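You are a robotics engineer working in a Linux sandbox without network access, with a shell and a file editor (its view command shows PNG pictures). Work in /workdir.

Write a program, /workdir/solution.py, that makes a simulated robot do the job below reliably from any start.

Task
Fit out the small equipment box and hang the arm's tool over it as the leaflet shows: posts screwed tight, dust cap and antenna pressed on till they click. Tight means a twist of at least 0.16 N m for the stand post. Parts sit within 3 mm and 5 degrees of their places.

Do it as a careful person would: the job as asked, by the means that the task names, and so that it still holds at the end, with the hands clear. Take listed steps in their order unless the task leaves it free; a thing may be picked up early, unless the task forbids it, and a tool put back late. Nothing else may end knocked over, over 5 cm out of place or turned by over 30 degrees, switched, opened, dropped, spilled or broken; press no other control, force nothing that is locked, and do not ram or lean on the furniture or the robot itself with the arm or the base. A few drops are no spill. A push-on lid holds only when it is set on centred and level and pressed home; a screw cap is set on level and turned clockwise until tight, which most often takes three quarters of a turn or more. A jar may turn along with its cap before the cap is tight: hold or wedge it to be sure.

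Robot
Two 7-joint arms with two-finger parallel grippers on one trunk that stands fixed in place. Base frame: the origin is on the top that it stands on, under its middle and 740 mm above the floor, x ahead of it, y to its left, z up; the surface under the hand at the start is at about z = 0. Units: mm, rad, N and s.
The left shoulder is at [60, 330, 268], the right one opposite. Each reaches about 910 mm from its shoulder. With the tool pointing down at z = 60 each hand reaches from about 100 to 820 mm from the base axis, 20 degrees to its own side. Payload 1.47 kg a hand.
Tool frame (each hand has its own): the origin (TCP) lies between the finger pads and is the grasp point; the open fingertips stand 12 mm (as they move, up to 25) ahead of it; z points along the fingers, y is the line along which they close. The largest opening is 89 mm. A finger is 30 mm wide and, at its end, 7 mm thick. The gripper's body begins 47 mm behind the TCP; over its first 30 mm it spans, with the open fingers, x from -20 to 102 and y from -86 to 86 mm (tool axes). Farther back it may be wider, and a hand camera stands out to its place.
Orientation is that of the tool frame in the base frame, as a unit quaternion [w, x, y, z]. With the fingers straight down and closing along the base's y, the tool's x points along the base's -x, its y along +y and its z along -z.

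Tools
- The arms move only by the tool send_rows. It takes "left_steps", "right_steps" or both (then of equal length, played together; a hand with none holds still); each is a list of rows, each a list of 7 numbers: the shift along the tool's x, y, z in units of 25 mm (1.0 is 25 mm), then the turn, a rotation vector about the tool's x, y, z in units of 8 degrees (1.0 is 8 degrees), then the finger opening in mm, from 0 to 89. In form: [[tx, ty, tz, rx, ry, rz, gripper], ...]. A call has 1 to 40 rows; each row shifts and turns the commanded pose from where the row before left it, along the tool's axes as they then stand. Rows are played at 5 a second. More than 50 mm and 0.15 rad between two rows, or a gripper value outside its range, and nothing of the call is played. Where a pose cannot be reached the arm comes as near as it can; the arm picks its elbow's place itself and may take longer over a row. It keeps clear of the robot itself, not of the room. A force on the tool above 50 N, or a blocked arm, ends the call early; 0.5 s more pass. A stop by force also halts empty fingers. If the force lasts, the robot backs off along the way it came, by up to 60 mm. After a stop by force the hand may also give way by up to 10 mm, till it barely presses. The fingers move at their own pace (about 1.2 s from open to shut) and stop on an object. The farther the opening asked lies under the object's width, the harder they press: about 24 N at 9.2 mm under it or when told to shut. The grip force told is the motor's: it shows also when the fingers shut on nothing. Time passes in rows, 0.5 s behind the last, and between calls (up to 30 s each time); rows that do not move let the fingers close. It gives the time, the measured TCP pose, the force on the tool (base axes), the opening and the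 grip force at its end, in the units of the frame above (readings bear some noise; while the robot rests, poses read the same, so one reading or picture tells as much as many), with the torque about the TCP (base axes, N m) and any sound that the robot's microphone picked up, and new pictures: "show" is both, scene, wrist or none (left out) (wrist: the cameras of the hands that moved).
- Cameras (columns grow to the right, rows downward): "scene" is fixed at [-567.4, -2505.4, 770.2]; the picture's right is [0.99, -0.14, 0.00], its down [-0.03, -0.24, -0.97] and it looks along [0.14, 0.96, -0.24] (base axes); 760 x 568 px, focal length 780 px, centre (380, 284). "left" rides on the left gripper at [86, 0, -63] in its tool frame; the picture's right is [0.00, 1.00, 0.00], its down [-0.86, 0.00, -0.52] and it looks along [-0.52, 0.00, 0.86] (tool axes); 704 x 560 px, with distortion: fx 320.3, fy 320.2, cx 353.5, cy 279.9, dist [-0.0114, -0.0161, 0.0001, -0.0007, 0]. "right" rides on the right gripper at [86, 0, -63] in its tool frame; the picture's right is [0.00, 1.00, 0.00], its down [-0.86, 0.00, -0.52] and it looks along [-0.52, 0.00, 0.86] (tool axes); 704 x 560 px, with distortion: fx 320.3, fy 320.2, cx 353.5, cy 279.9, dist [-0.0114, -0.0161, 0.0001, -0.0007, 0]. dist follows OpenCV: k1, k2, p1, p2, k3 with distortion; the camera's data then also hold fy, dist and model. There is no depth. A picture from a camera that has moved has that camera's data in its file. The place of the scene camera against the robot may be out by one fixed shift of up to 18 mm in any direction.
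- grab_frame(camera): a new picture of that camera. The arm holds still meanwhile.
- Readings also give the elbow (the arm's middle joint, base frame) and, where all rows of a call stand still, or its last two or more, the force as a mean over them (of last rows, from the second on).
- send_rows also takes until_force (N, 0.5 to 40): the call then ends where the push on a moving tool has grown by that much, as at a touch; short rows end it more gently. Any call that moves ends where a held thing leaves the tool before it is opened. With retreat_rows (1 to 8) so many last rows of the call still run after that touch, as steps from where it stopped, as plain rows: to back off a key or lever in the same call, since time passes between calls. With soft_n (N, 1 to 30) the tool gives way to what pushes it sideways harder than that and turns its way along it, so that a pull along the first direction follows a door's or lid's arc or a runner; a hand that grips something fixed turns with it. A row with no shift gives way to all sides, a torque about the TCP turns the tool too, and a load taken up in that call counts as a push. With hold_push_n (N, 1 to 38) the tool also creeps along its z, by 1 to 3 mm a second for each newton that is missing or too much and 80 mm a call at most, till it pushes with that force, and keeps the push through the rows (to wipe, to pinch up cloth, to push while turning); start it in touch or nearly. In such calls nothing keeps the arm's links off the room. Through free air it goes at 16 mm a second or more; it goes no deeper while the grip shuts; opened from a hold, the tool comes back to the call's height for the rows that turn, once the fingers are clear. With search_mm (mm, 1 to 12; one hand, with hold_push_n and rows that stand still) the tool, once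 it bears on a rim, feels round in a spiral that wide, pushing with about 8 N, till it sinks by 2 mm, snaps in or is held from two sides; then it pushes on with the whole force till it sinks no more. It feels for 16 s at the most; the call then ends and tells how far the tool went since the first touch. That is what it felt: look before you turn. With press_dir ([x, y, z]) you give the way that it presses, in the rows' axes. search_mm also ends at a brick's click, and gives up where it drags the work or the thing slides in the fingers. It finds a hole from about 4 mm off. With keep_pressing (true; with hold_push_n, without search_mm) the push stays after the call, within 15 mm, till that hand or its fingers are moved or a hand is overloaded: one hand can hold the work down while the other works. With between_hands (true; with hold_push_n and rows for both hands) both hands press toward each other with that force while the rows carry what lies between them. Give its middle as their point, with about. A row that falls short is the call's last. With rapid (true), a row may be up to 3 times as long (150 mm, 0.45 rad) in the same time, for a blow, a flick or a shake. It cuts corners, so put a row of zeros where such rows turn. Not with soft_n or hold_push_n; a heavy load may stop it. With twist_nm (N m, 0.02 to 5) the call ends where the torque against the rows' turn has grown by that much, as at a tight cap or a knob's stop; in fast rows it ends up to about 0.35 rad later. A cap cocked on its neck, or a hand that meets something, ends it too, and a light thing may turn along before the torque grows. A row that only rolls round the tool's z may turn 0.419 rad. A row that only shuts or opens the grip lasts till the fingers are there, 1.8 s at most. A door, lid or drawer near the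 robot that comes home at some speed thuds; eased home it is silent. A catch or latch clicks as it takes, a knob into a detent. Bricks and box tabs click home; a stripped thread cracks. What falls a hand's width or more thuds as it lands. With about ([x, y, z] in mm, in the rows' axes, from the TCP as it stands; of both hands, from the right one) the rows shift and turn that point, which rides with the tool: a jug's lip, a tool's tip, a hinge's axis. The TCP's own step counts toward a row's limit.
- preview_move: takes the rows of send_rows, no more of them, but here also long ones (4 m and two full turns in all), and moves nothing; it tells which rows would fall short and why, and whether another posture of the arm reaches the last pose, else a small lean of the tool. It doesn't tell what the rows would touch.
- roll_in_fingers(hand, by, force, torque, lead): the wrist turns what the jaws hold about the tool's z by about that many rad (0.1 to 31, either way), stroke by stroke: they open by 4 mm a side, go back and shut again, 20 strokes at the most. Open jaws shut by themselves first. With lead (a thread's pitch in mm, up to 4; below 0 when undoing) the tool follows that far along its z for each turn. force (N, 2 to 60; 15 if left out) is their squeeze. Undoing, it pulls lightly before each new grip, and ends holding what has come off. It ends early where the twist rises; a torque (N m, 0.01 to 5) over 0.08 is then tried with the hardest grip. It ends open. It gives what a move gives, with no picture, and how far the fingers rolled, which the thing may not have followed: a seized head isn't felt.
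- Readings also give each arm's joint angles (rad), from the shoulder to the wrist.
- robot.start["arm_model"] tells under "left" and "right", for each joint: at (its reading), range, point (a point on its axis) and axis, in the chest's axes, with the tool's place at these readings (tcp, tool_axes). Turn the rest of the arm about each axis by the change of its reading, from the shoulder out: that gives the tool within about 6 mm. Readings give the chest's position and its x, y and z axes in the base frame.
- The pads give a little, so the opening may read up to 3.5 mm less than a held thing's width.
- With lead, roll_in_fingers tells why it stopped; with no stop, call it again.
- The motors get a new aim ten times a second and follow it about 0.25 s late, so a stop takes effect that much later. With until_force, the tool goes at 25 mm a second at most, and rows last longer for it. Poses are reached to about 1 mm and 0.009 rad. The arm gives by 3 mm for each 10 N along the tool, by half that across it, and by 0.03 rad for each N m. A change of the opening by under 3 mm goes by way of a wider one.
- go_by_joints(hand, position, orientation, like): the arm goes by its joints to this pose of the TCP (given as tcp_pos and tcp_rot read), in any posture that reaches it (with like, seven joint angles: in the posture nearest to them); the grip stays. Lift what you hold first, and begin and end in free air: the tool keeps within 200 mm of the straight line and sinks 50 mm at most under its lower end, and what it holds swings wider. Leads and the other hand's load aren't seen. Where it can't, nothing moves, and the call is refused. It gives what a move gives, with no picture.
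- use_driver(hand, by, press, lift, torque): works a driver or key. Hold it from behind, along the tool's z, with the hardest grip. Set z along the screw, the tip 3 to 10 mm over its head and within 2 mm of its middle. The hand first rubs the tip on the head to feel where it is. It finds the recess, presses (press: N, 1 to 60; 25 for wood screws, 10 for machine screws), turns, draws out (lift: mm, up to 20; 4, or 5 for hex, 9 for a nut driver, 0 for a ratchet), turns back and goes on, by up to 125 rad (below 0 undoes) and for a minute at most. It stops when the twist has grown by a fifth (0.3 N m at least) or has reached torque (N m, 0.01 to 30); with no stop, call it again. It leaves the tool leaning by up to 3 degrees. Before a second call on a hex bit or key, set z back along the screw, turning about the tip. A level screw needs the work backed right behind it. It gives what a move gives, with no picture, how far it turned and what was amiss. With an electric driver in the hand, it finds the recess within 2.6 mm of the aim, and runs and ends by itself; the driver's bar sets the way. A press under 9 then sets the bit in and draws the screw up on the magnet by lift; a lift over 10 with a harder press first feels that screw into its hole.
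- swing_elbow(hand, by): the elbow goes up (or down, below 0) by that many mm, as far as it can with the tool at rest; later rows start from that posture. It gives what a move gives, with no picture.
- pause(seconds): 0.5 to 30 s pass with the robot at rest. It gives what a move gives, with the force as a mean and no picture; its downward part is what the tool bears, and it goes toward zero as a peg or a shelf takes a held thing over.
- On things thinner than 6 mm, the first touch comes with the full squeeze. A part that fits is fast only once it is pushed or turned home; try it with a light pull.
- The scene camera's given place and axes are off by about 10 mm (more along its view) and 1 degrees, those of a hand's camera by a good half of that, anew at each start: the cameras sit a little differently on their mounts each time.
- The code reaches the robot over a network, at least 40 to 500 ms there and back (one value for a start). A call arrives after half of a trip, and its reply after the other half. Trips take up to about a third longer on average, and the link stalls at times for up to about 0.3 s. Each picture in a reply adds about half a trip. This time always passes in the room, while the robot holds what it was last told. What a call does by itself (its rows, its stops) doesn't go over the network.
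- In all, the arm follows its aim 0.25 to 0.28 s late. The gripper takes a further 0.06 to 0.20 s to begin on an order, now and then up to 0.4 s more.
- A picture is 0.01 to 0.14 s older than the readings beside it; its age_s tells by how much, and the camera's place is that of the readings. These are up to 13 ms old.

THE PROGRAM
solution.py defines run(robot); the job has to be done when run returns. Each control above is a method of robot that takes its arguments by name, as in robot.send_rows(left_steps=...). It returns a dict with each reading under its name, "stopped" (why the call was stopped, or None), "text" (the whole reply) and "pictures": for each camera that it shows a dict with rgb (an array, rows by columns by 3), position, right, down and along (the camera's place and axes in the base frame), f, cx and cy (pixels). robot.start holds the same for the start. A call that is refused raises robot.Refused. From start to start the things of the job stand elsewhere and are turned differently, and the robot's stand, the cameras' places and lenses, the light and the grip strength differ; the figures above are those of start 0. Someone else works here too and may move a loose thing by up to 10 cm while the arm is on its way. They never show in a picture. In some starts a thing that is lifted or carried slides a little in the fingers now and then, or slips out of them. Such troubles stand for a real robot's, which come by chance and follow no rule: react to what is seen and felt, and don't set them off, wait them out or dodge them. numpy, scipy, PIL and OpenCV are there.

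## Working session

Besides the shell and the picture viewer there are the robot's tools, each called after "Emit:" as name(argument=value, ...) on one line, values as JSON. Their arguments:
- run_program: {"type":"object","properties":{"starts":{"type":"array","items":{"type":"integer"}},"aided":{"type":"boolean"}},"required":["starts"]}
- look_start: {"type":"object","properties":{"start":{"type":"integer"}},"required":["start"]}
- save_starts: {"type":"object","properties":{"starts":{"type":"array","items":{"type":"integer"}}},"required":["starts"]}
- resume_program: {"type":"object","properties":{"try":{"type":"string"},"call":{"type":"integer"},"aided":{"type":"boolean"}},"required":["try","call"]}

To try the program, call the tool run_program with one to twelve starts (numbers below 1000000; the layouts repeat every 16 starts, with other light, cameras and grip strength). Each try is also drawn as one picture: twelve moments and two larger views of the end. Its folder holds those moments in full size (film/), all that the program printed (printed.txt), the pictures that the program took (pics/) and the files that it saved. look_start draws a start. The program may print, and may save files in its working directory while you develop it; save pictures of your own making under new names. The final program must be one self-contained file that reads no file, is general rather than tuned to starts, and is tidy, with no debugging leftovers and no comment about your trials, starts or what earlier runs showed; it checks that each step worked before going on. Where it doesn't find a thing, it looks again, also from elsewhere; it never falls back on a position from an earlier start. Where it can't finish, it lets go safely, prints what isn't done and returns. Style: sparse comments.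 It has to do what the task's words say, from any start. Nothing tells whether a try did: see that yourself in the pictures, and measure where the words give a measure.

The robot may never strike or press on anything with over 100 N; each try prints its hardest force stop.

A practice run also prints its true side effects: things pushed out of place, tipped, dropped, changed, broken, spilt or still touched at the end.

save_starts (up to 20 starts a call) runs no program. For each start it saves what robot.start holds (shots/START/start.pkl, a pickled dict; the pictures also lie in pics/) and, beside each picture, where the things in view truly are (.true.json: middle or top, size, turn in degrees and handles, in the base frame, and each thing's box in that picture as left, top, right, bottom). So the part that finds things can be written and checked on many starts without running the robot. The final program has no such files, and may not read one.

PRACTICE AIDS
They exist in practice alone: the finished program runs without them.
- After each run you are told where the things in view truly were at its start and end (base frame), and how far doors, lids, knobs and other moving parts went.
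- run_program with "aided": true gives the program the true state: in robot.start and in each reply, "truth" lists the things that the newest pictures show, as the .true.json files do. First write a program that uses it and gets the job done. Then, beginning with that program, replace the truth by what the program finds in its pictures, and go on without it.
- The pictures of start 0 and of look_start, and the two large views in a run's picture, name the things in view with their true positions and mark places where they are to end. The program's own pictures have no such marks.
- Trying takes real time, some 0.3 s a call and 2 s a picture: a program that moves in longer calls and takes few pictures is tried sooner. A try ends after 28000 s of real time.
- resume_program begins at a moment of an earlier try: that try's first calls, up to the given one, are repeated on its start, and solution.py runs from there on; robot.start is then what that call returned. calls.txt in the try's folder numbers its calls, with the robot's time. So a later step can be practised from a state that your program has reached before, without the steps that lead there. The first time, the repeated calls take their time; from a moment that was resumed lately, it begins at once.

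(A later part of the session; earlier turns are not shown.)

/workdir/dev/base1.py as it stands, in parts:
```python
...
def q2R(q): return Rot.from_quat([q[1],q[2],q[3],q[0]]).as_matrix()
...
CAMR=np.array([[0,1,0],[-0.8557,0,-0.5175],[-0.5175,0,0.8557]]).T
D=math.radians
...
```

Emit:
run_program(starts=[0], aided=true)

```text
start 0: the program ran to its end; ended at 108 s after 64 calls; force stops 0; side effects: none; picture: runs/005_start0/film.png
truly, at the start (base frame, mm): small round nest middle [206.0, 51.0, 27.0], turned -157.0 degrees; small oblong nest middle [196.0, -168.0, 27.0], turned -98.0 degrees; red lock pin middle [260.0, -417.0, 8.0], turned 78.0 degrees; red lock pin middle [193.0, -300.0, 8.0], turned 92.0 degrees; tool bridge middle [364.0, 141.0, 6.0], turned -9.0 degrees; gripper tool middle [121.0, 198.0, 65.0], turned 66.0 degrees; yellow dust cap middle [552.0, 174.0, 10.0], turned 166.0 degrees; stub antenna middle [403.0, -354.0, 77.0], turned -98.0 degrees; stand post middle [458.0, -322.0, 88.0], turned -98.0 degrees; stand post middle [447.0, -401.0, 88.0], turned -98.0 degrees; small equipment box middle [360.0, -90.0, 50.0], turned -90.0 degrees; peg block middle [403.0, -354.0, 19.0], turned -98.0 degrees; tool stand leaflet middle [621.0, -88.0, 133.0], turned -87.0 degrees; transit cradle middle [340.0, 270.0, 53.0], turned -90.0 degrees
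truly, at the end (base frame, mm): small round nest middle [206.0, 51.0, 27.0], turned -157.0 degrees; small oblong nest middle [196.0, -168.0, 27.0], turned -98.0 degrees; red lock pin middle [260.0, -417.0, 8.0], turned 78.0 degrees; red lock pin middle [193.0, -300.0, 8.0], turned 92.0 degrees; tool bridge middle [364.0, 141.0, 6.0], turned -9.0 degrees; gripper tool middle [121.0, 198.0, 65.0], turned 66.0 degrees; yellow dust cap middle [552.0, 174.0, 10.0], turned 166.0 degrees; stub antenna middle [403.0, -354.0, 77.0], turned -98.0 degrees; stand post middle [458.0, -322.0, 88.0], turned -98.0 degrees; stand post middle [447.0, -401.0, 88.0], turned -98.0 degrees; small equipment box middle [360.0, -90.0, 50.0], turned -90.0 degrees; tool stand leaflet middle [610.0, -118.0, 133.0], turned -84.0 degrees; peg block middle [403.0, -354.0, 19.0], turned -98.0 degrees; transit cradle middle [340.0, 270.0, 53.0], turned -90.0 degrees
r [-0.   0.5 -0.4] [-0.13  0.32  0.03] dq [-0.02  0.    0.02 -0.   -0.01  0.    0.  ] t 51.8 None
jgo left [144.1  51.  186.8] err [-0.4  0.1  0.3] [ 0.13  0.18 -0.1 ] dq [-0.06 -0.    0.05  0.    0.04 -0.01 -0.04] t 57.2 None
jgo left [230.8  51.  196.8] err [ 0.2 -0.3 -0.2] [-0.01 -0.18 -0.11] dq [ 0.03  0.   -0.03  0.   -0.01 -0.    0.01] t 59.5 None
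jgo left [161.3 198.  282.4] err [-0.1  0.4  0.1] [-0.34 -0.07  0.04] dq [-0.02 -0.01  0.01  0.    0.01  0.   -0.02] t 61.5 None
jgo left [216.2 232.6 226.2] err [ 0.4  0.1 -0.6] [-0.11  0.23 -0.  ] dq [-0.01  0.01  0.   -0.    0.    0.   -0.  ] t 63.4 None
jgo left [216.2 163.4 226.2] err [0.1 0.  0.3] [ 0.04  0.03 -0.12] dq [ 0.01 -0.   -0.01 -0.   -0.    0.    0.  ] t 65.3 None
jgo left [300. 450. 380.] err [0.1 0.1 0.1] [-0.08 -0.08  0.32] dq [-0.03 -0.    0.02 -0.    0.01 -0.   -0.01] t 69.1 None
jgo right [ 430.  -416.1  246.8] err [-0.2  0.5 -0.5] [-0.21  0.14  0.18] dq [-0.01  0.    0.01 -0.   -0.    0.   -0.  ] t 70.7 None
jgo right [ 367.9 -354.   246.8] err [-0.1  0.3  0.2] [ 0.11 -0.17  0.01] dq [ 0. -0. -0.  0.  0. -0.  0.] t 74.1 None
jgo right [ 430.  -291.9  236.8] err [-0.1  0.4 -0.5] [-0.19 -0.08  0.01] dq [ 0. -0.  0.  0. -0. -0.  0.] t 77.6 None
jgo right [ 430.  -426.6  222. ] err [-0.  -0.   0.2] [ 0.15 -0.03 -0.18] dq [ 0.04  0.   -0.04  0.    0.   -0.    0.  ] t 80.1 None
jgo right [ 430.  -272.4  248.5] err [-0.3 -0.4 -0.2] [-0.08 -0.04  0.18] dq [-0.07 -0.    0.07  0.    0.01 -0.01 -0.01] t 83.4 None
NO IK [ 204.5  -417.    100.04] [-0.69 -1.56  0.    3.33  0.12  1.24 -0.72]
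jgo right [ 275.7 -417.   139.7] err [-0.6 -0.3  0. ] [-0.25  0.04 -0.07] dq [ 0.01 -0.   -0.01  0.   -0.    0.    0.01] t 85.6 None
jgo right [ 143.7 -168.   151.9] err [ 0.1 -0.2 -0.5] [ 0.02 -0.1  -0.23] dq [-0.04 -0.    0.04  0.    0.04 -0.01 -0.03] t 88.6 None
jgo right [ 219.8 -154.3  177.8] err [ 0.5  0.2 -0. ] [ 0.07  0.17 -0.01] dq [ 0.01  0.   -0.01 -0.   -0.   -0.   -0.  ] t 91.1 None
jgo right [ 360.  -150.7  296.8] err [ 0.4 -0.3  0.4] [ 0.11 -0.02  0.16] dq [ 0.01 -0.   -0.01 -0.   -0.   -0.   -0.  ] t 94.0 None
jgo right [299.3 -90.  296.8] err [-0.5  0.4  0.4] [ 0.01  0.07 -0.11] dq [-0.04  0.    0.03 -0.    0.02 -0.   -0.02] t 97.8 None
jgo right [360.  -29.3 296.8] err [-0.2  0.4  0.3] [-0.11  0.14 -0.18] dq [-0.06  0.    0.06 -0.01  0.    0.    0.  ] t 100.8 None
jgo right [420.7 -90.  296.8] err [-0.1  0.  -0. ] [-0.34  0.06  0.04] dq [ 0.04  0.   -0.03 -0.   -0.    0.    0.  ] t 107.9 None
```

```bash
cd /workdir; head -16 runs/005_start0/printed.txt | cut -c1-200; cat > dev/mont.py <<'EOF'
import sys
from PIL import Image, ImageDraw
def mont(files,out,cols=3,crop=None,scale=1.0):
    ims=[]
    for f in files:
        im=Image.open(f).convert('RGB')
        if crop: im=im.crop(crop)
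        if scale!=1: im=im.resize((int(im.width*scale),int(im.height*scale)),Image.LANCZOS)
        ImageDraw.Draw(im).text((3,3),f.split('/')[-1],fill=(255,0,255)); ims.append(im)
    w,h=max(i.width for i in ims),max(i.height for i in ims); rows=(len(ims)+cols-1)//cols
    W=Image.new('RGB',(w*cols,h*rows))
    for i,im in enumerate(ims): W.paste(im,(w*(i%cols),h*(i//cols)))
    W.save(out)
if __name__=='__main__':
    crop=None if sys.argv[3]=='-' else tuple(map(int,sys.argv[3].split(',')))
    mont(sys.argv[5:],sys.argv[1],int(sys.argv[2]),crop,float(sys.argv[4]))
EOF
cd runs/005_start0; python3 ../../dev/mont.py ../../pics/a.png 4 202,50,502,350 1.3 L12.png L13.png L14.png L15.png L16.png L17.png R00.png R03.png R04.png R06.png R07.png R08.png
```

```text
jgo right [ 300. -450.  380.] err [-0.4  0.1 -0.4] [0.08 0.08 0.24] dq [-0.03  0.    0.02 -0.    0.01  0.   -0.02] t 3.0 None
jgo left [350. 130. 380.] err [ 0.1  0.6 -0.3] [-0.08 -0.08  0.  ] dq [-0.01 -0.    0.01  0.    0.   -0.   -0.01] t 5.5 None
jgo left [360.  -29.3 296.8] err [-0.5 -0.5 -0.1] [-0.03  0.22 -0.19] dq [ 0.  0. -0. -0.  0.  0. -0.] t 7.2 None
jgo left [299.3 -90.  296.8] err [ 0.1 -0.  -0.4] [ 0.23 -0.17  0.03] dq [-0.13 -0.    0.13  0.    0.01 -0.   -0.01] t 10.8 None
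jgo left [ 360.  -150.7  296.8] err [ 0.2  0.3 -0.7] [-0.21 -0.02  0.16] dq [ 0.01 -0.01 -0.02  0.01  0.01 -0.01 -0.  ] t 13.7 None
jgo left [420.7 -90.  296.8] err [-0.1  0.4 -0.1] [-0.13  0.06 -0.1 ] dq [-0.02 -0.    0.03  0.   -0.01 -0.    0.  ] t 20.5 None
jgo left [ 360.  -161.4  323.8] err [ 0.4 -0.3 -0.1] [-0.13 -0.1   0.15] dq [-0.  0.  0. -0. -0.  0.  0.] t 23.9 None
jgo left [388.  -90.  332.5] err [-0.5  0.1  0.2] [ 0.12 -0.07  0.22] dq [ 0.04 -0.   -0.05  0.    0.01  0.   -0.  ] t 26.7 None
jgo left [360.  -18.6 323.8] err [0.4 0.1 0. ] [0.05 0.02 0.16] dq [-0.03  0.    0.02 -0.    0.01  0.   -0.  ] t 29.5 None
jgo left [360.  -27.9 226.8] err [ 0.1 -0.2 -0.5] [ 0.05 -0.    0.  ] dq [ 0.06  0.   -0.06 -0.   -0.01 -0.    0.01] t 34.4 None
jgo left [293.4 -90.  255. ] err [-0.4 -0.2  0.3] [-0.2  -0.18 -0.16] dq [-0.03 -0.    0.03  0.01 -0.   -0.01 -0.  ] t 36.7 None
jgo left [350. 130. 380.] err [ 0.5  0.  -0.2] [-0.16 -0.16  0.16] dq [-0.01 -0.    0.    0.    0.   -0.   -0.  ] t 38.8 None
jgo left [364.  202.5 182.8] err [ 0.1  0.6 -0.4] [ 0.13  0.22 -0.19] dq [ 0.01  0.   -0.01 -0.   -0.01  0.    0.  ] t 40.4 None
jgo left [302.5 141.  182.8] err [-0.3 -0.2  0.5] [-0.23 -0.06 -0.03] dq [-0.03 -0.    0.02  0.    0.02 -0.01 -0.02] t 44.4 None
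jgo left [425.5 141.  182.8] err [ 0.4  0.  -0.2] [-0.23  0.17  0.03] dq [ 0.04  0.   -0.04 -0.    0.01  0.   -0.  ] t 49.8 None
jgo left [581.3 203.3 100.7] err [-0.   0.5 -0.4] [-0.13  0.32  0.03] dq [-0.02  0.    0.02 -0.   -0.01  0.    0.  ] t 51.8 None
```

View /workdir/pics/a.png

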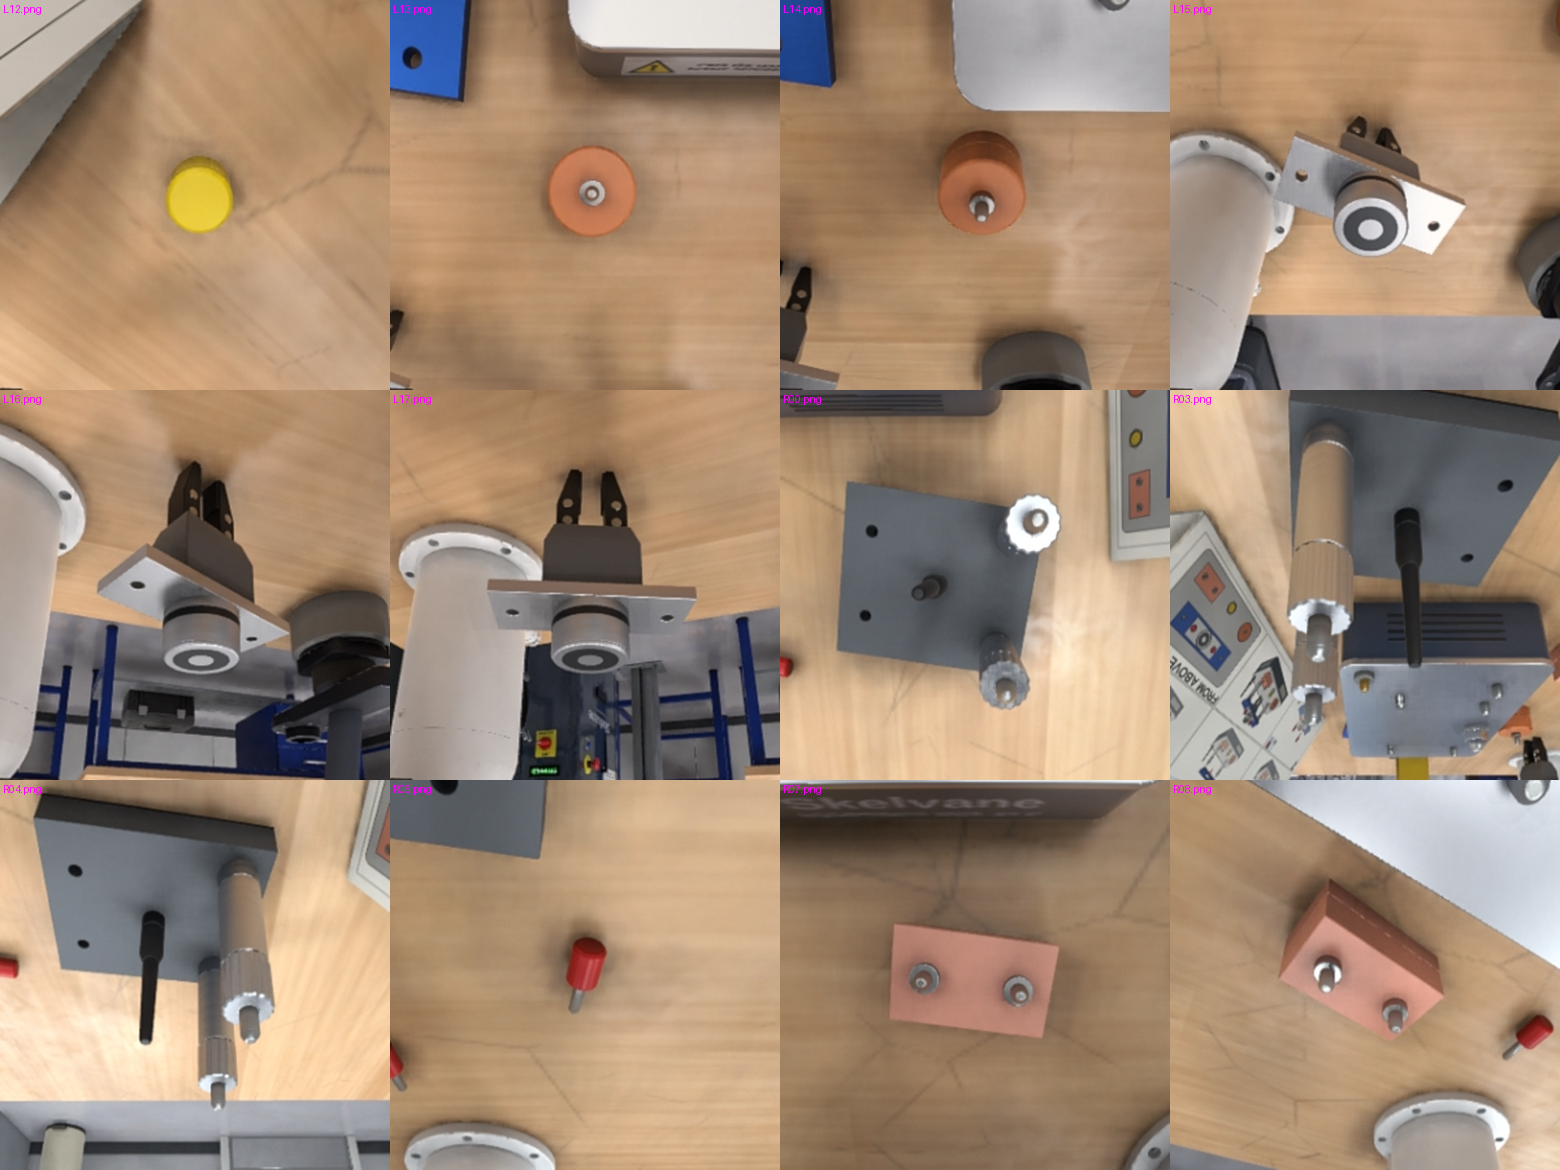

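```bash
cd /workdir; cat > dev/ba0.py <<'EOF'
exec(open('/workdir/dev/base1.py').read())
import glob,sys,itertools
from scipy.optimize import least_squares
run=sys.argv[1]
def load(f):
    d=pickle.load(open(f,'rb')); d['bgr']=cv2.imread(f[:-4]+'.png'); d['name']=f.split('/')[-1][:-4]
    d['R']=np.stack([d['right'],d['down'],d['along']],1); U,_,V=np.linalg.svd(d['R']); d['R']=U@V
    d['K']=np.array([[d['f'],0,d['cx']],[0,d['fy'],d['cy']],[0,0,1]])
    return d
V=[load(f) for f in sorted(glob.glob(run+'/[LR]??.pkl'))]
sift=cv2.SIFT_create(3000,contrastThreshold=0.015)
for v in V:
    m=np.zeros((560,704),np.uint8); m[:335]=255; m[:520,255:455]=255
    kp,v['des']=sift.detectAndCompute(cv2.cvtColor(v['bgr'],cv2.COLOR_BGR2GRAY),m)
    v['uv']=np.array([k.pt for k in kp])-0.25; v['n']=cv2.undistortPoints(v['uv'][:,None],v['K'],v['dist'])[:,0]
    h='left' if v['name'][0]=='L' else 'right'
    tp=np.array(v['read'][h+'_tcp_pos']); R=q2R(v['read'][h+'_tcp_rot'])
    print(v['name'],len(kp),R.T@(v['position']-tp),np.degrees(Rot.from_matrix(CAMR.T@R.T@v['R']).as_rotvec()))
bf=cv2.BFMatcher()
M=[]
for i,j in itertools.combinations(range(len(V)),2):
    ms=[a for a,b in bf.knnMatch(V[i]['des'],V[j]['des'],k=2) if a.distance<0.7*b.distance]
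    for a in ms: M.append((i,j,*V[i]['n'][a.queryIdx],*V[j]['n'][a.trainIdx]))
M=np.array(M); I=M[:,0].astype(int); J=M[:,1].astype(int)
hand=np.array([v['name'][0]=='R' for v in V]).astype(int)
R0=np.array([v['R'] for v in V]); P0=np.array([v['position'] for v in V])
def res(x,sel,full=False):
    x=x.reshape(2,-1)
    dR=Rot.from_rotvec(x[:,3:6]/300).as_matrix()
    R=R0@dR[hand]; P=P0+np.einsum('nij,nj->ni',R0,x[hand,:3]); sc=(1+x[:,6]/320) if x.shape[1]>6 else np.ones(2)
    def ray(I,uv):
        d=np.einsum('nij,nj->ni',R[I],np.c_[uv/sc[hand[I]][:,None],np.ones(len(uv))]); return d/np.linalg.norm(d,axis=1)[:,None]
    a=ray(I[sel],M[sel,2:4]); b=ray(J[sel],M[sel,4:6]); w=P[J[sel]]-P[I[sel]]
    n=np.cross(a,b); nn=np.linalg.norm(n,axis=1)
    s=np.einsum('ni,ni->n',np.cross(w,b),n)/nn**2; t=np.einsum('ni,ni->n',np.cross(w,a),n)/nn**2
    e=np.einsum('ni,ni->n',w,n)/nn/np.hypot(s,t)*320
    if full: return e,P[I[sel]]+a*s[:,None],s,t,nn
    return e
al=np.ones(len(M),bool)
for npar in (6,7):
    x=np.zeros(2*npar)
    for th in (15,5,2,1):
        e,X,s,t,nn=res(x,al,True); sel=(abs(e)<th)&(s>100)&(t>100)&(s<700)&(t<700)&(nn>0.1)
        r=least_squares(res,x,args=(sel,),loss='cauchy',f_scale=th/4); x=r.x
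        print(th,sel.sum(),np.median(abs(r.fun)))
    print(x.reshape(2,-1))
    e,X,s,t,nn=res(x,al,True); k=sel&(abs(X[:,2])<6)&(nn>0.3)
    print('table z',np.percentile(X[k,2],[10,25,50,75,90]),k.sum())
    if npar==6: np.save(run+'/cal.npy',x.reshape(2,-1))
EOF
python3 dev/ba0.py runs/005_start0
```

```text
L00 1158 [ 86.03   0.3  -63.56] [ 0.02 -0.06 -0.03]
L01 697 [ 85.76   0.4  -63.68] [-0.   -0.02  0.06]
L02 1076 [ 86.28  -0.48 -64.3 ] [ 0.03 -0.03  0.06]
L03 961 [ 86.66  -0.3  -63.05] [-0.02  0.07  0.02]
L04 1570 [ 86.13   0.49 -63.33] [-0.04  0.02  0.04]
L05 771 [ 85.58   0.63 -63.19] [ 0.05 -0.1   0.17]
L06 1254 [ 85.93  -0.64 -62.7 ] [ 0.04 -0.12  0.04]
L07 770 [ 86.84   0.4  -63.54] [-0.06  0.03 -0.04]
L08 1399 [ 86.93  -0.17 -63.53] [ 0.02 -0.01  0.04]
L09 526 [ 86.43   0.7  -63.64] [ 0.   -0.11 -0.11]
L10 359 [ 85.64   0.4  -63.11] [-0.01 -0.13  0.06]
L11 433 [ 86.74  -0.7  -63.09] [ 0.08  0.1  -0.01]
L12 290 [ 86.34   0.33 -63.12] [-0.07 -0.07 -0.16]
L13 510 [ 85.86   0.4  -63.35] [0.01 0.   0.07]
L14 666 [ 85.44   0.01 -63.36] [ 0.08 -0.02 -0.01]
L15 620 [ 85.85   0.21 -63.05] [-0.07 -0.1  -0.13]
L16 1063 [ 85.07   0.16 -63.13] [ 0.17 -0.1  -0.03]
L17 963 [ 85.79   0.34 -62.81] [ 0.08  0.14 -0.05]
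R00 797 [ 86.12  -0.2  -64.86] [0.11 0.03 0.15]
R01 821 [ 86.4    0.35 -64.12] [-0.01  0.01 -0.04]
R02 832 [ 86.83   0.59 -64.08] [-0.03 -0.02 -0.04]
R03 1618 [ 85.74   0.17 -63.56] [ 0.04 -0.02  0.09]
R04 920 [ 86.     0.04 -64.02] [ 0.01 -0.1   0.13]
R06 460 [ 85.87  -0.4  -64.  ] [-0.01  0.02 -0.13]
R07 293 [ 86.22   0.08 -64.38] [-0.05 -0.05 -0.09]
R08 664 [ 85.13  -0.07 -63.66] [ 0.1  -0.04 -0.04]
R09 1143 [ 86.5    0.02 -64.06] [ 0.04 -0.02  0.12]
R10 808 [ 86.31   0.15 -64.02] [-0.06 -0.02  0.02]
R11 1236 [ 86.39   0.39 -63.68] [-0.01  0.01 -0.  ]
R12 1111 [ 86.69   0.05 -63.56] [-0.04  0.    0.14]
15 5940 0.601377872964661
5 5414 0.3695598677616036
2 4277 0.22430265916524705
1 3681 0.17813060732829897
[[  0.52  -0.4   -6.4    0.76  -3.    -1.61]
 [  0.93  -1.   -18.6    0.05   1.97   0.66]]
table z [-1.73 -0.81 -0.09  0.73  2.59] 239
15 5940 0.7223854411294728
5 5556 0.440696147270908
2 4264 0.24065841776642063
1 3615 0.18547161714116409
[[  0.29  -0.28  -6.33   0.81  -2.83  -1.65  -0.4 ]
 [  3.74   4.06   6.23   4.76  -0.11   2.33 -33.19]]
table z [-1.52 -0.52  0.14  0.99  2.81] 226
```

```bash
cd /workdir; python3 - <<'EOF'
import re
s=open('dev/ba0.py').read()
s=s.replace("for i,j in itertools.combinations(range(len(V)),2):\n","for i,j in itertools.combinations(range(len(V)),2):\n    if V[i]['name'][0]!=V[j]['name'][0] or (i<12)!=(j<12): continue\n")
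s=s.replace("    print(v['name'],len(kp)","    if 0: print(v['name'],len(kp)")
s+='''
import collections
for i,j in sorted(set(zip(I,J))):
    k=(I==i)&(J==j)&(abs(e)<3)
    if k.sum()>60: print(V[i]['name'],V[j]['name'],k.sum(),np.median(e[k]).round(2),(1.48*np.median(abs(e[k]-np.median(e[k])))).round(2))
'''
open('dev/ba0.py','w').write(s)
EOF
python3 dev/ba0.py runs/005_start0; cat runs/005_start0/pics/008_left.json 2>/dev/null; ls runs/005_start0/pics | head
```

```text
15 3487 0.1969440506384938
5 3384 0.1735359356977968
2 3217 0.15933294643458923
1 3090 0.1478742326220561
[[  0.63  -0.55  -5.95   0.73  -3.24  -1.21]
 [  1.96  -3.95 -10.78  -0.52   1.08   0.11]]
table z [-1.32 -0.55  0.47  1.18  2.77] 224
15 3487 0.19642273388691314
5 3385 0.17137987202194535
2 3218 0.1586048916524484
1 3092 0.1472382865617166
[[  0.66  -0.39  -5.67   0.81  -3.26  -1.21  -0.61]
 [  1.85  -3.95 -11.36  -0.51   1.14   0.14   0.75]]
table z [-1.17 -0.39  0.4   1.19  2.75] 224
L00 L01 85 -0.1 0.25
L00 L02 196 -0.15 0.17
L00 L03 214 0.05 0.16
L00 L04 239 -0.05 0.12
L00 L06 173 0.11 0.18
L00 L07 222 0.04 0.13
L00 L08 109 0.17 0.15
L01 L02 109 -0.11 0.27
L01 L03 83 -0.14 0.34
L01 L07 68 -0.05 0.18
L02 L03 192 -0.16 0.16
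L02 L04 168 -0.19 0.15
L02 L06 224 0.19 0.12
L02 L07 134 -0.05 0.17
L02 L08 111 0.08 0.13
L03 L04 140 -0.04 0.13
L03 L06 144 0.03 0.14
L03 L07 131 0.06 0.27
L03 L08 120 0.16 0.22
L04 L06 136 -0.02 0.17
L04 L07 136 0.08 0.17
L04 L08 132 0.14 0.23
L06 L07 119 -0.03 0.19
L06 L08 114 0.06 0.17
L09 L10 64 -0.37 0.4
L09 L11 76 0.03 0.19
R00 R01 88 0.11 0.43
R00 R02 94 -0.13 0.18
R00 R04 76 0.0 0.12
R01 R02 100 -0.03 0.29
R02 R04 65 -0.04 0.18
R09 R10 118 -0.04 0.24
R09 R11 208 -0.05 0.17
R09 R12 249 -0.09 0.19
R10 R11 118 0.19 0.17
R10 R12 103 0.18 0.26
R11 R12 234 0.21 0.18
{"position": [365.5, -90.7, 380.3], "right": [-0.0006, -1.0, -0.004], "down": [-0.9613, -0.0005, 0.2755], "along": [-0.2755, 0.0039, -0.9613], "f": 320.3, "cx": 353.5, "cy": 279.9, "fy": 320.2, "dist": [-0.0114, -0.0161, 0.0001, -0.0007, 0], "model": "radial", "age_s": 0.042}000_left.json
000_left.png
000_right.json
000_right.png
000_scene.json
000_scene.png
005_left.json
005_left.png
008_left.json
008_left.png
```

```bash
cd /workdir; cat > dev/meas.py <<'EOF'
exec(open('/workdir/dev/base1.py').read())
import glob,sys
from PIL import Image, ImageDraw
def load(f,cal):
    d=pickle.load(open(f,'rb')); d['bgr']=cv2.imread(f[:-4]+'.png'); d['name']=f.split('/')[-1][:-4]
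    R=np.stack([d['right'],d['down'],d['along']],1); U,_,V=np.linalg.svd(R); R=U@V
    x=cal[int(d['name'][0]=='R')]
    d['P']=d['position']+R@x[:3]; d['R']=R@Rot.from_rotvec(x[3:6]/300).as_matrix()
    d['K']=np.array([[d['f'],0,d['cx']],[0,d['fy'],d['cy']],[0,0,1]])
    return d
def loadrun(run,cal=None):
    if cal is None: cal=np.load(run+'/cal.npy')
    return {f.split('/')[-1][:-4]:load(f,cal) for f in sorted(glob.glob(run+'/[LR]*.pkl'))}
def proj(v,X):
    c=(X-v['P'])@v['R']; x=c[...,0]/c[...,2]; y=c[...,1]/c[...,2]; r=x*x+y*y; k1,k2,p1,p2,_=v['dist']
    f=1+k1*r+k2*r*r
    return np.stack([(x*f+2*p1*x*y+p2*(r+2*x*x))*v['f']+v['cx'],(y*f+p1*(r+2*y*y)+2*p2*x*y)*v['fy']+v['cy']],-1)
def ortho(v,o,ex,ey,xr,yr,s=4,grid=10):
    xs=np.arange(xr[0],xr[1],1/s); ys=np.arange(yr[1],yr[0],-1/s)
    X=np.array(o,float)+xs[None,:,None]*np.array(ex,float)+ys[:,None,None]*np.array(ey,float)
    uv=proj(v,X).astype(np.float32)
    im=cv2.remap(v['bgr'],uv[...,0],uv[...,1],cv2.INTER_CUBIC)
    ov=im.copy()
    for g in range(int(math.ceil(xr[0]/grid))*grid,int(xr[1]),grid):
        u=int(round((g-xr[0])*s)); cv2.line(ov,(u,0),(u,len(ys)),(255,255,0),1)
    for g in range(int(math.ceil(yr[0]/grid))*grid,int(yr[1]),grid):
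        u=int(round((yr[1]-g)*s)); cv2.line(ov,(0,u),(len(xs),u),(255,255,0),1)
    im=cv2.addWeighted(im,0.7,ov,0.3,0)
    st=grid*(2 if grid*s<45 else 1)
    for g in range(int(math.ceil(xr[0]/st))*st,int(xr[1]),st): cv2.putText(im,str(g),(int((g-xr[0])*s)-8,12),0,0.38,(255,0,255),1)
    for g in range(int(math.ceil(yr[0]/st))*st,int(yr[1]),st): cv2.putText(im,str(g),(0,int((yr[1]-g)*s)+4),0,0.38,(255,0,255),1)
    return im
def side(v,c,xr,zr,s=5):
    d=np.array(c,float)-v['P']; d[2]=0; d/=np.linalg.norm(d)
    return ortho(v,[c[0],c[1],0],[d[1],-d[0],0],[0,0,1],xr,zr,s)
def tile(ims,out,rows=1):
    n=(len(ims)+rows-1)//rows; R=[]
    for r in range(rows):
        g=ims[r*n:(r+1)*n]; h=max(i.shape[0] for i in g)
        R.append(np.hstack([np.pad(i,((0,h-i.shape[0]),(0,4),(0,0))) for i in g]))
    w=max(i.shape[1] for i in R)
    cv2.imwrite(out,np.vstack([np.pad(i,((0,4),(0,w-i.shape[1]),(0,0))) for i in R]))
EOF
cat > /tmp/t.py <<'EOF'
exec(open('/workdir/dev/meas.py').read())
V=loadrun('runs/005_start0')
# box top height: plane sweep on gradient magnitude
def g(v,z):
    xs=np.arange(-165,165,.5); ys=np.arange(-105,105,.5)
    X=np.stack([360+ys[:,None]+0*xs,-90-xs+0*ys[:,None],z+0*xs+0*ys[:,None]],-1); uv=proj(v,X).astype(np.float32)
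    im=cv2.remap(v['bgr'],uv[...,0],uv[...,1],cv2.INTER_CUBIC).astype(np.float32).mean(2)
    return np.minimum(np.hypot(cv2.Sobel(im,cv2.CV_32F,1,0),cv2.Sobel(im,cv2.CV_32F,0,1)),150)
for z in range(68,84):
    G=np.mean([g(V[f'L0{i}'],z) for i in range(7)],0); print(z,(G**3).mean().round(),end='; ')
ims=[side(V['R03'],(447,-401,0),(-25,25),(20,160)),side(V['R04'],(458,-322,0),(-25,25),(20,160)),side(V['R03'],(403,-354,0),(-20,20),(20,160)),side(V['L14'],(206,51,0),(-35,35),(-30,110)),
 ortho(V['L17'],(121,198,0),(math.cos(D(66)),math.sin(D(66)),0),(0,0,1),(-70,70),(-20,160),4)]
tile(ims,'pics/a.png')
EOF
python3 /tmp/t.py
```

```text
68 58380.0; 69 62154.0; 70 62966.0; 71 59865.0; 72 55432.0; 73 50915.0; 74 47863.0; 75 45938.0; 76 44855.0; 77 44091.0; 78 43577.0; 79 43013.0; 80 42526.0; 81 42103.0; 82 41419.0; 83 40699.0; 
```

View /workdir/pics/a.png

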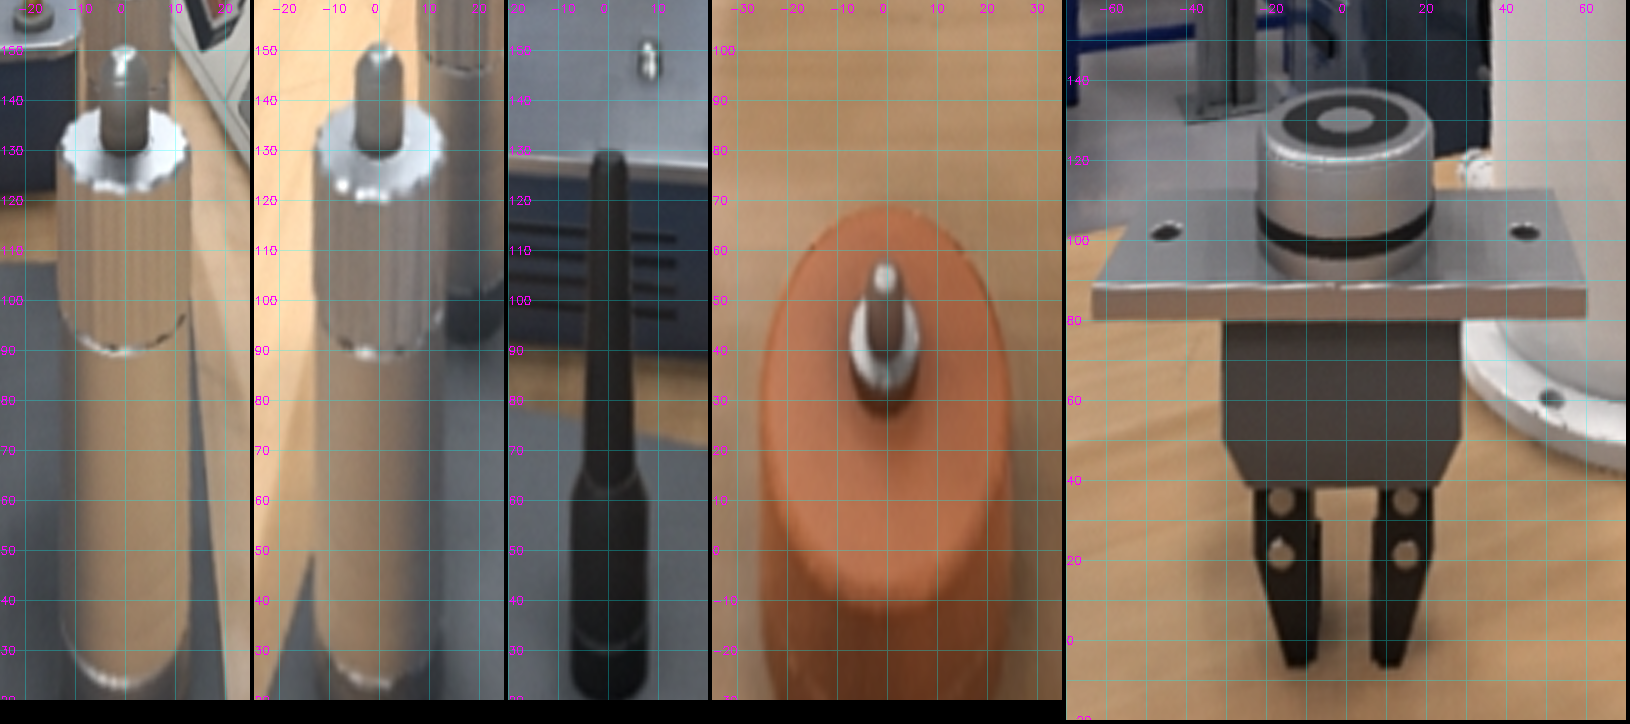

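```bash
cd /workdir; cat > /tmp/t.py <<'EOF'
exec(open('/workdir/dev/meas.py').read())
V=loadrun('runs/005_start0')
def top(v,c,yaw,z,xr,yr,s): return ortho(v,(c[0],c[1],z),(math.cos(D(yaw)),math.sin(D(yaw)),0),(-math.sin(D(yaw)),math.cos(D(yaw)),0),xr,yr,s)
a=top(V['L07'],(360,-90),-90,70,(-160,160),(-100,100),3.2)
b=top(V['L09'],(364,141),-9,12,(-110,110),(-35,35),4.6)
c=top(V['R06'],(260,-417),78,8,(-30,30),(-20,20),8)
d=top(V['R07'],(196,-168),-98,36,(-45,45),(-30,30),5.3)
tile([a,c,b,d],'pics/a.png',2)
EOF
python3 /tmp/t.py
```

```text
(no output)
```

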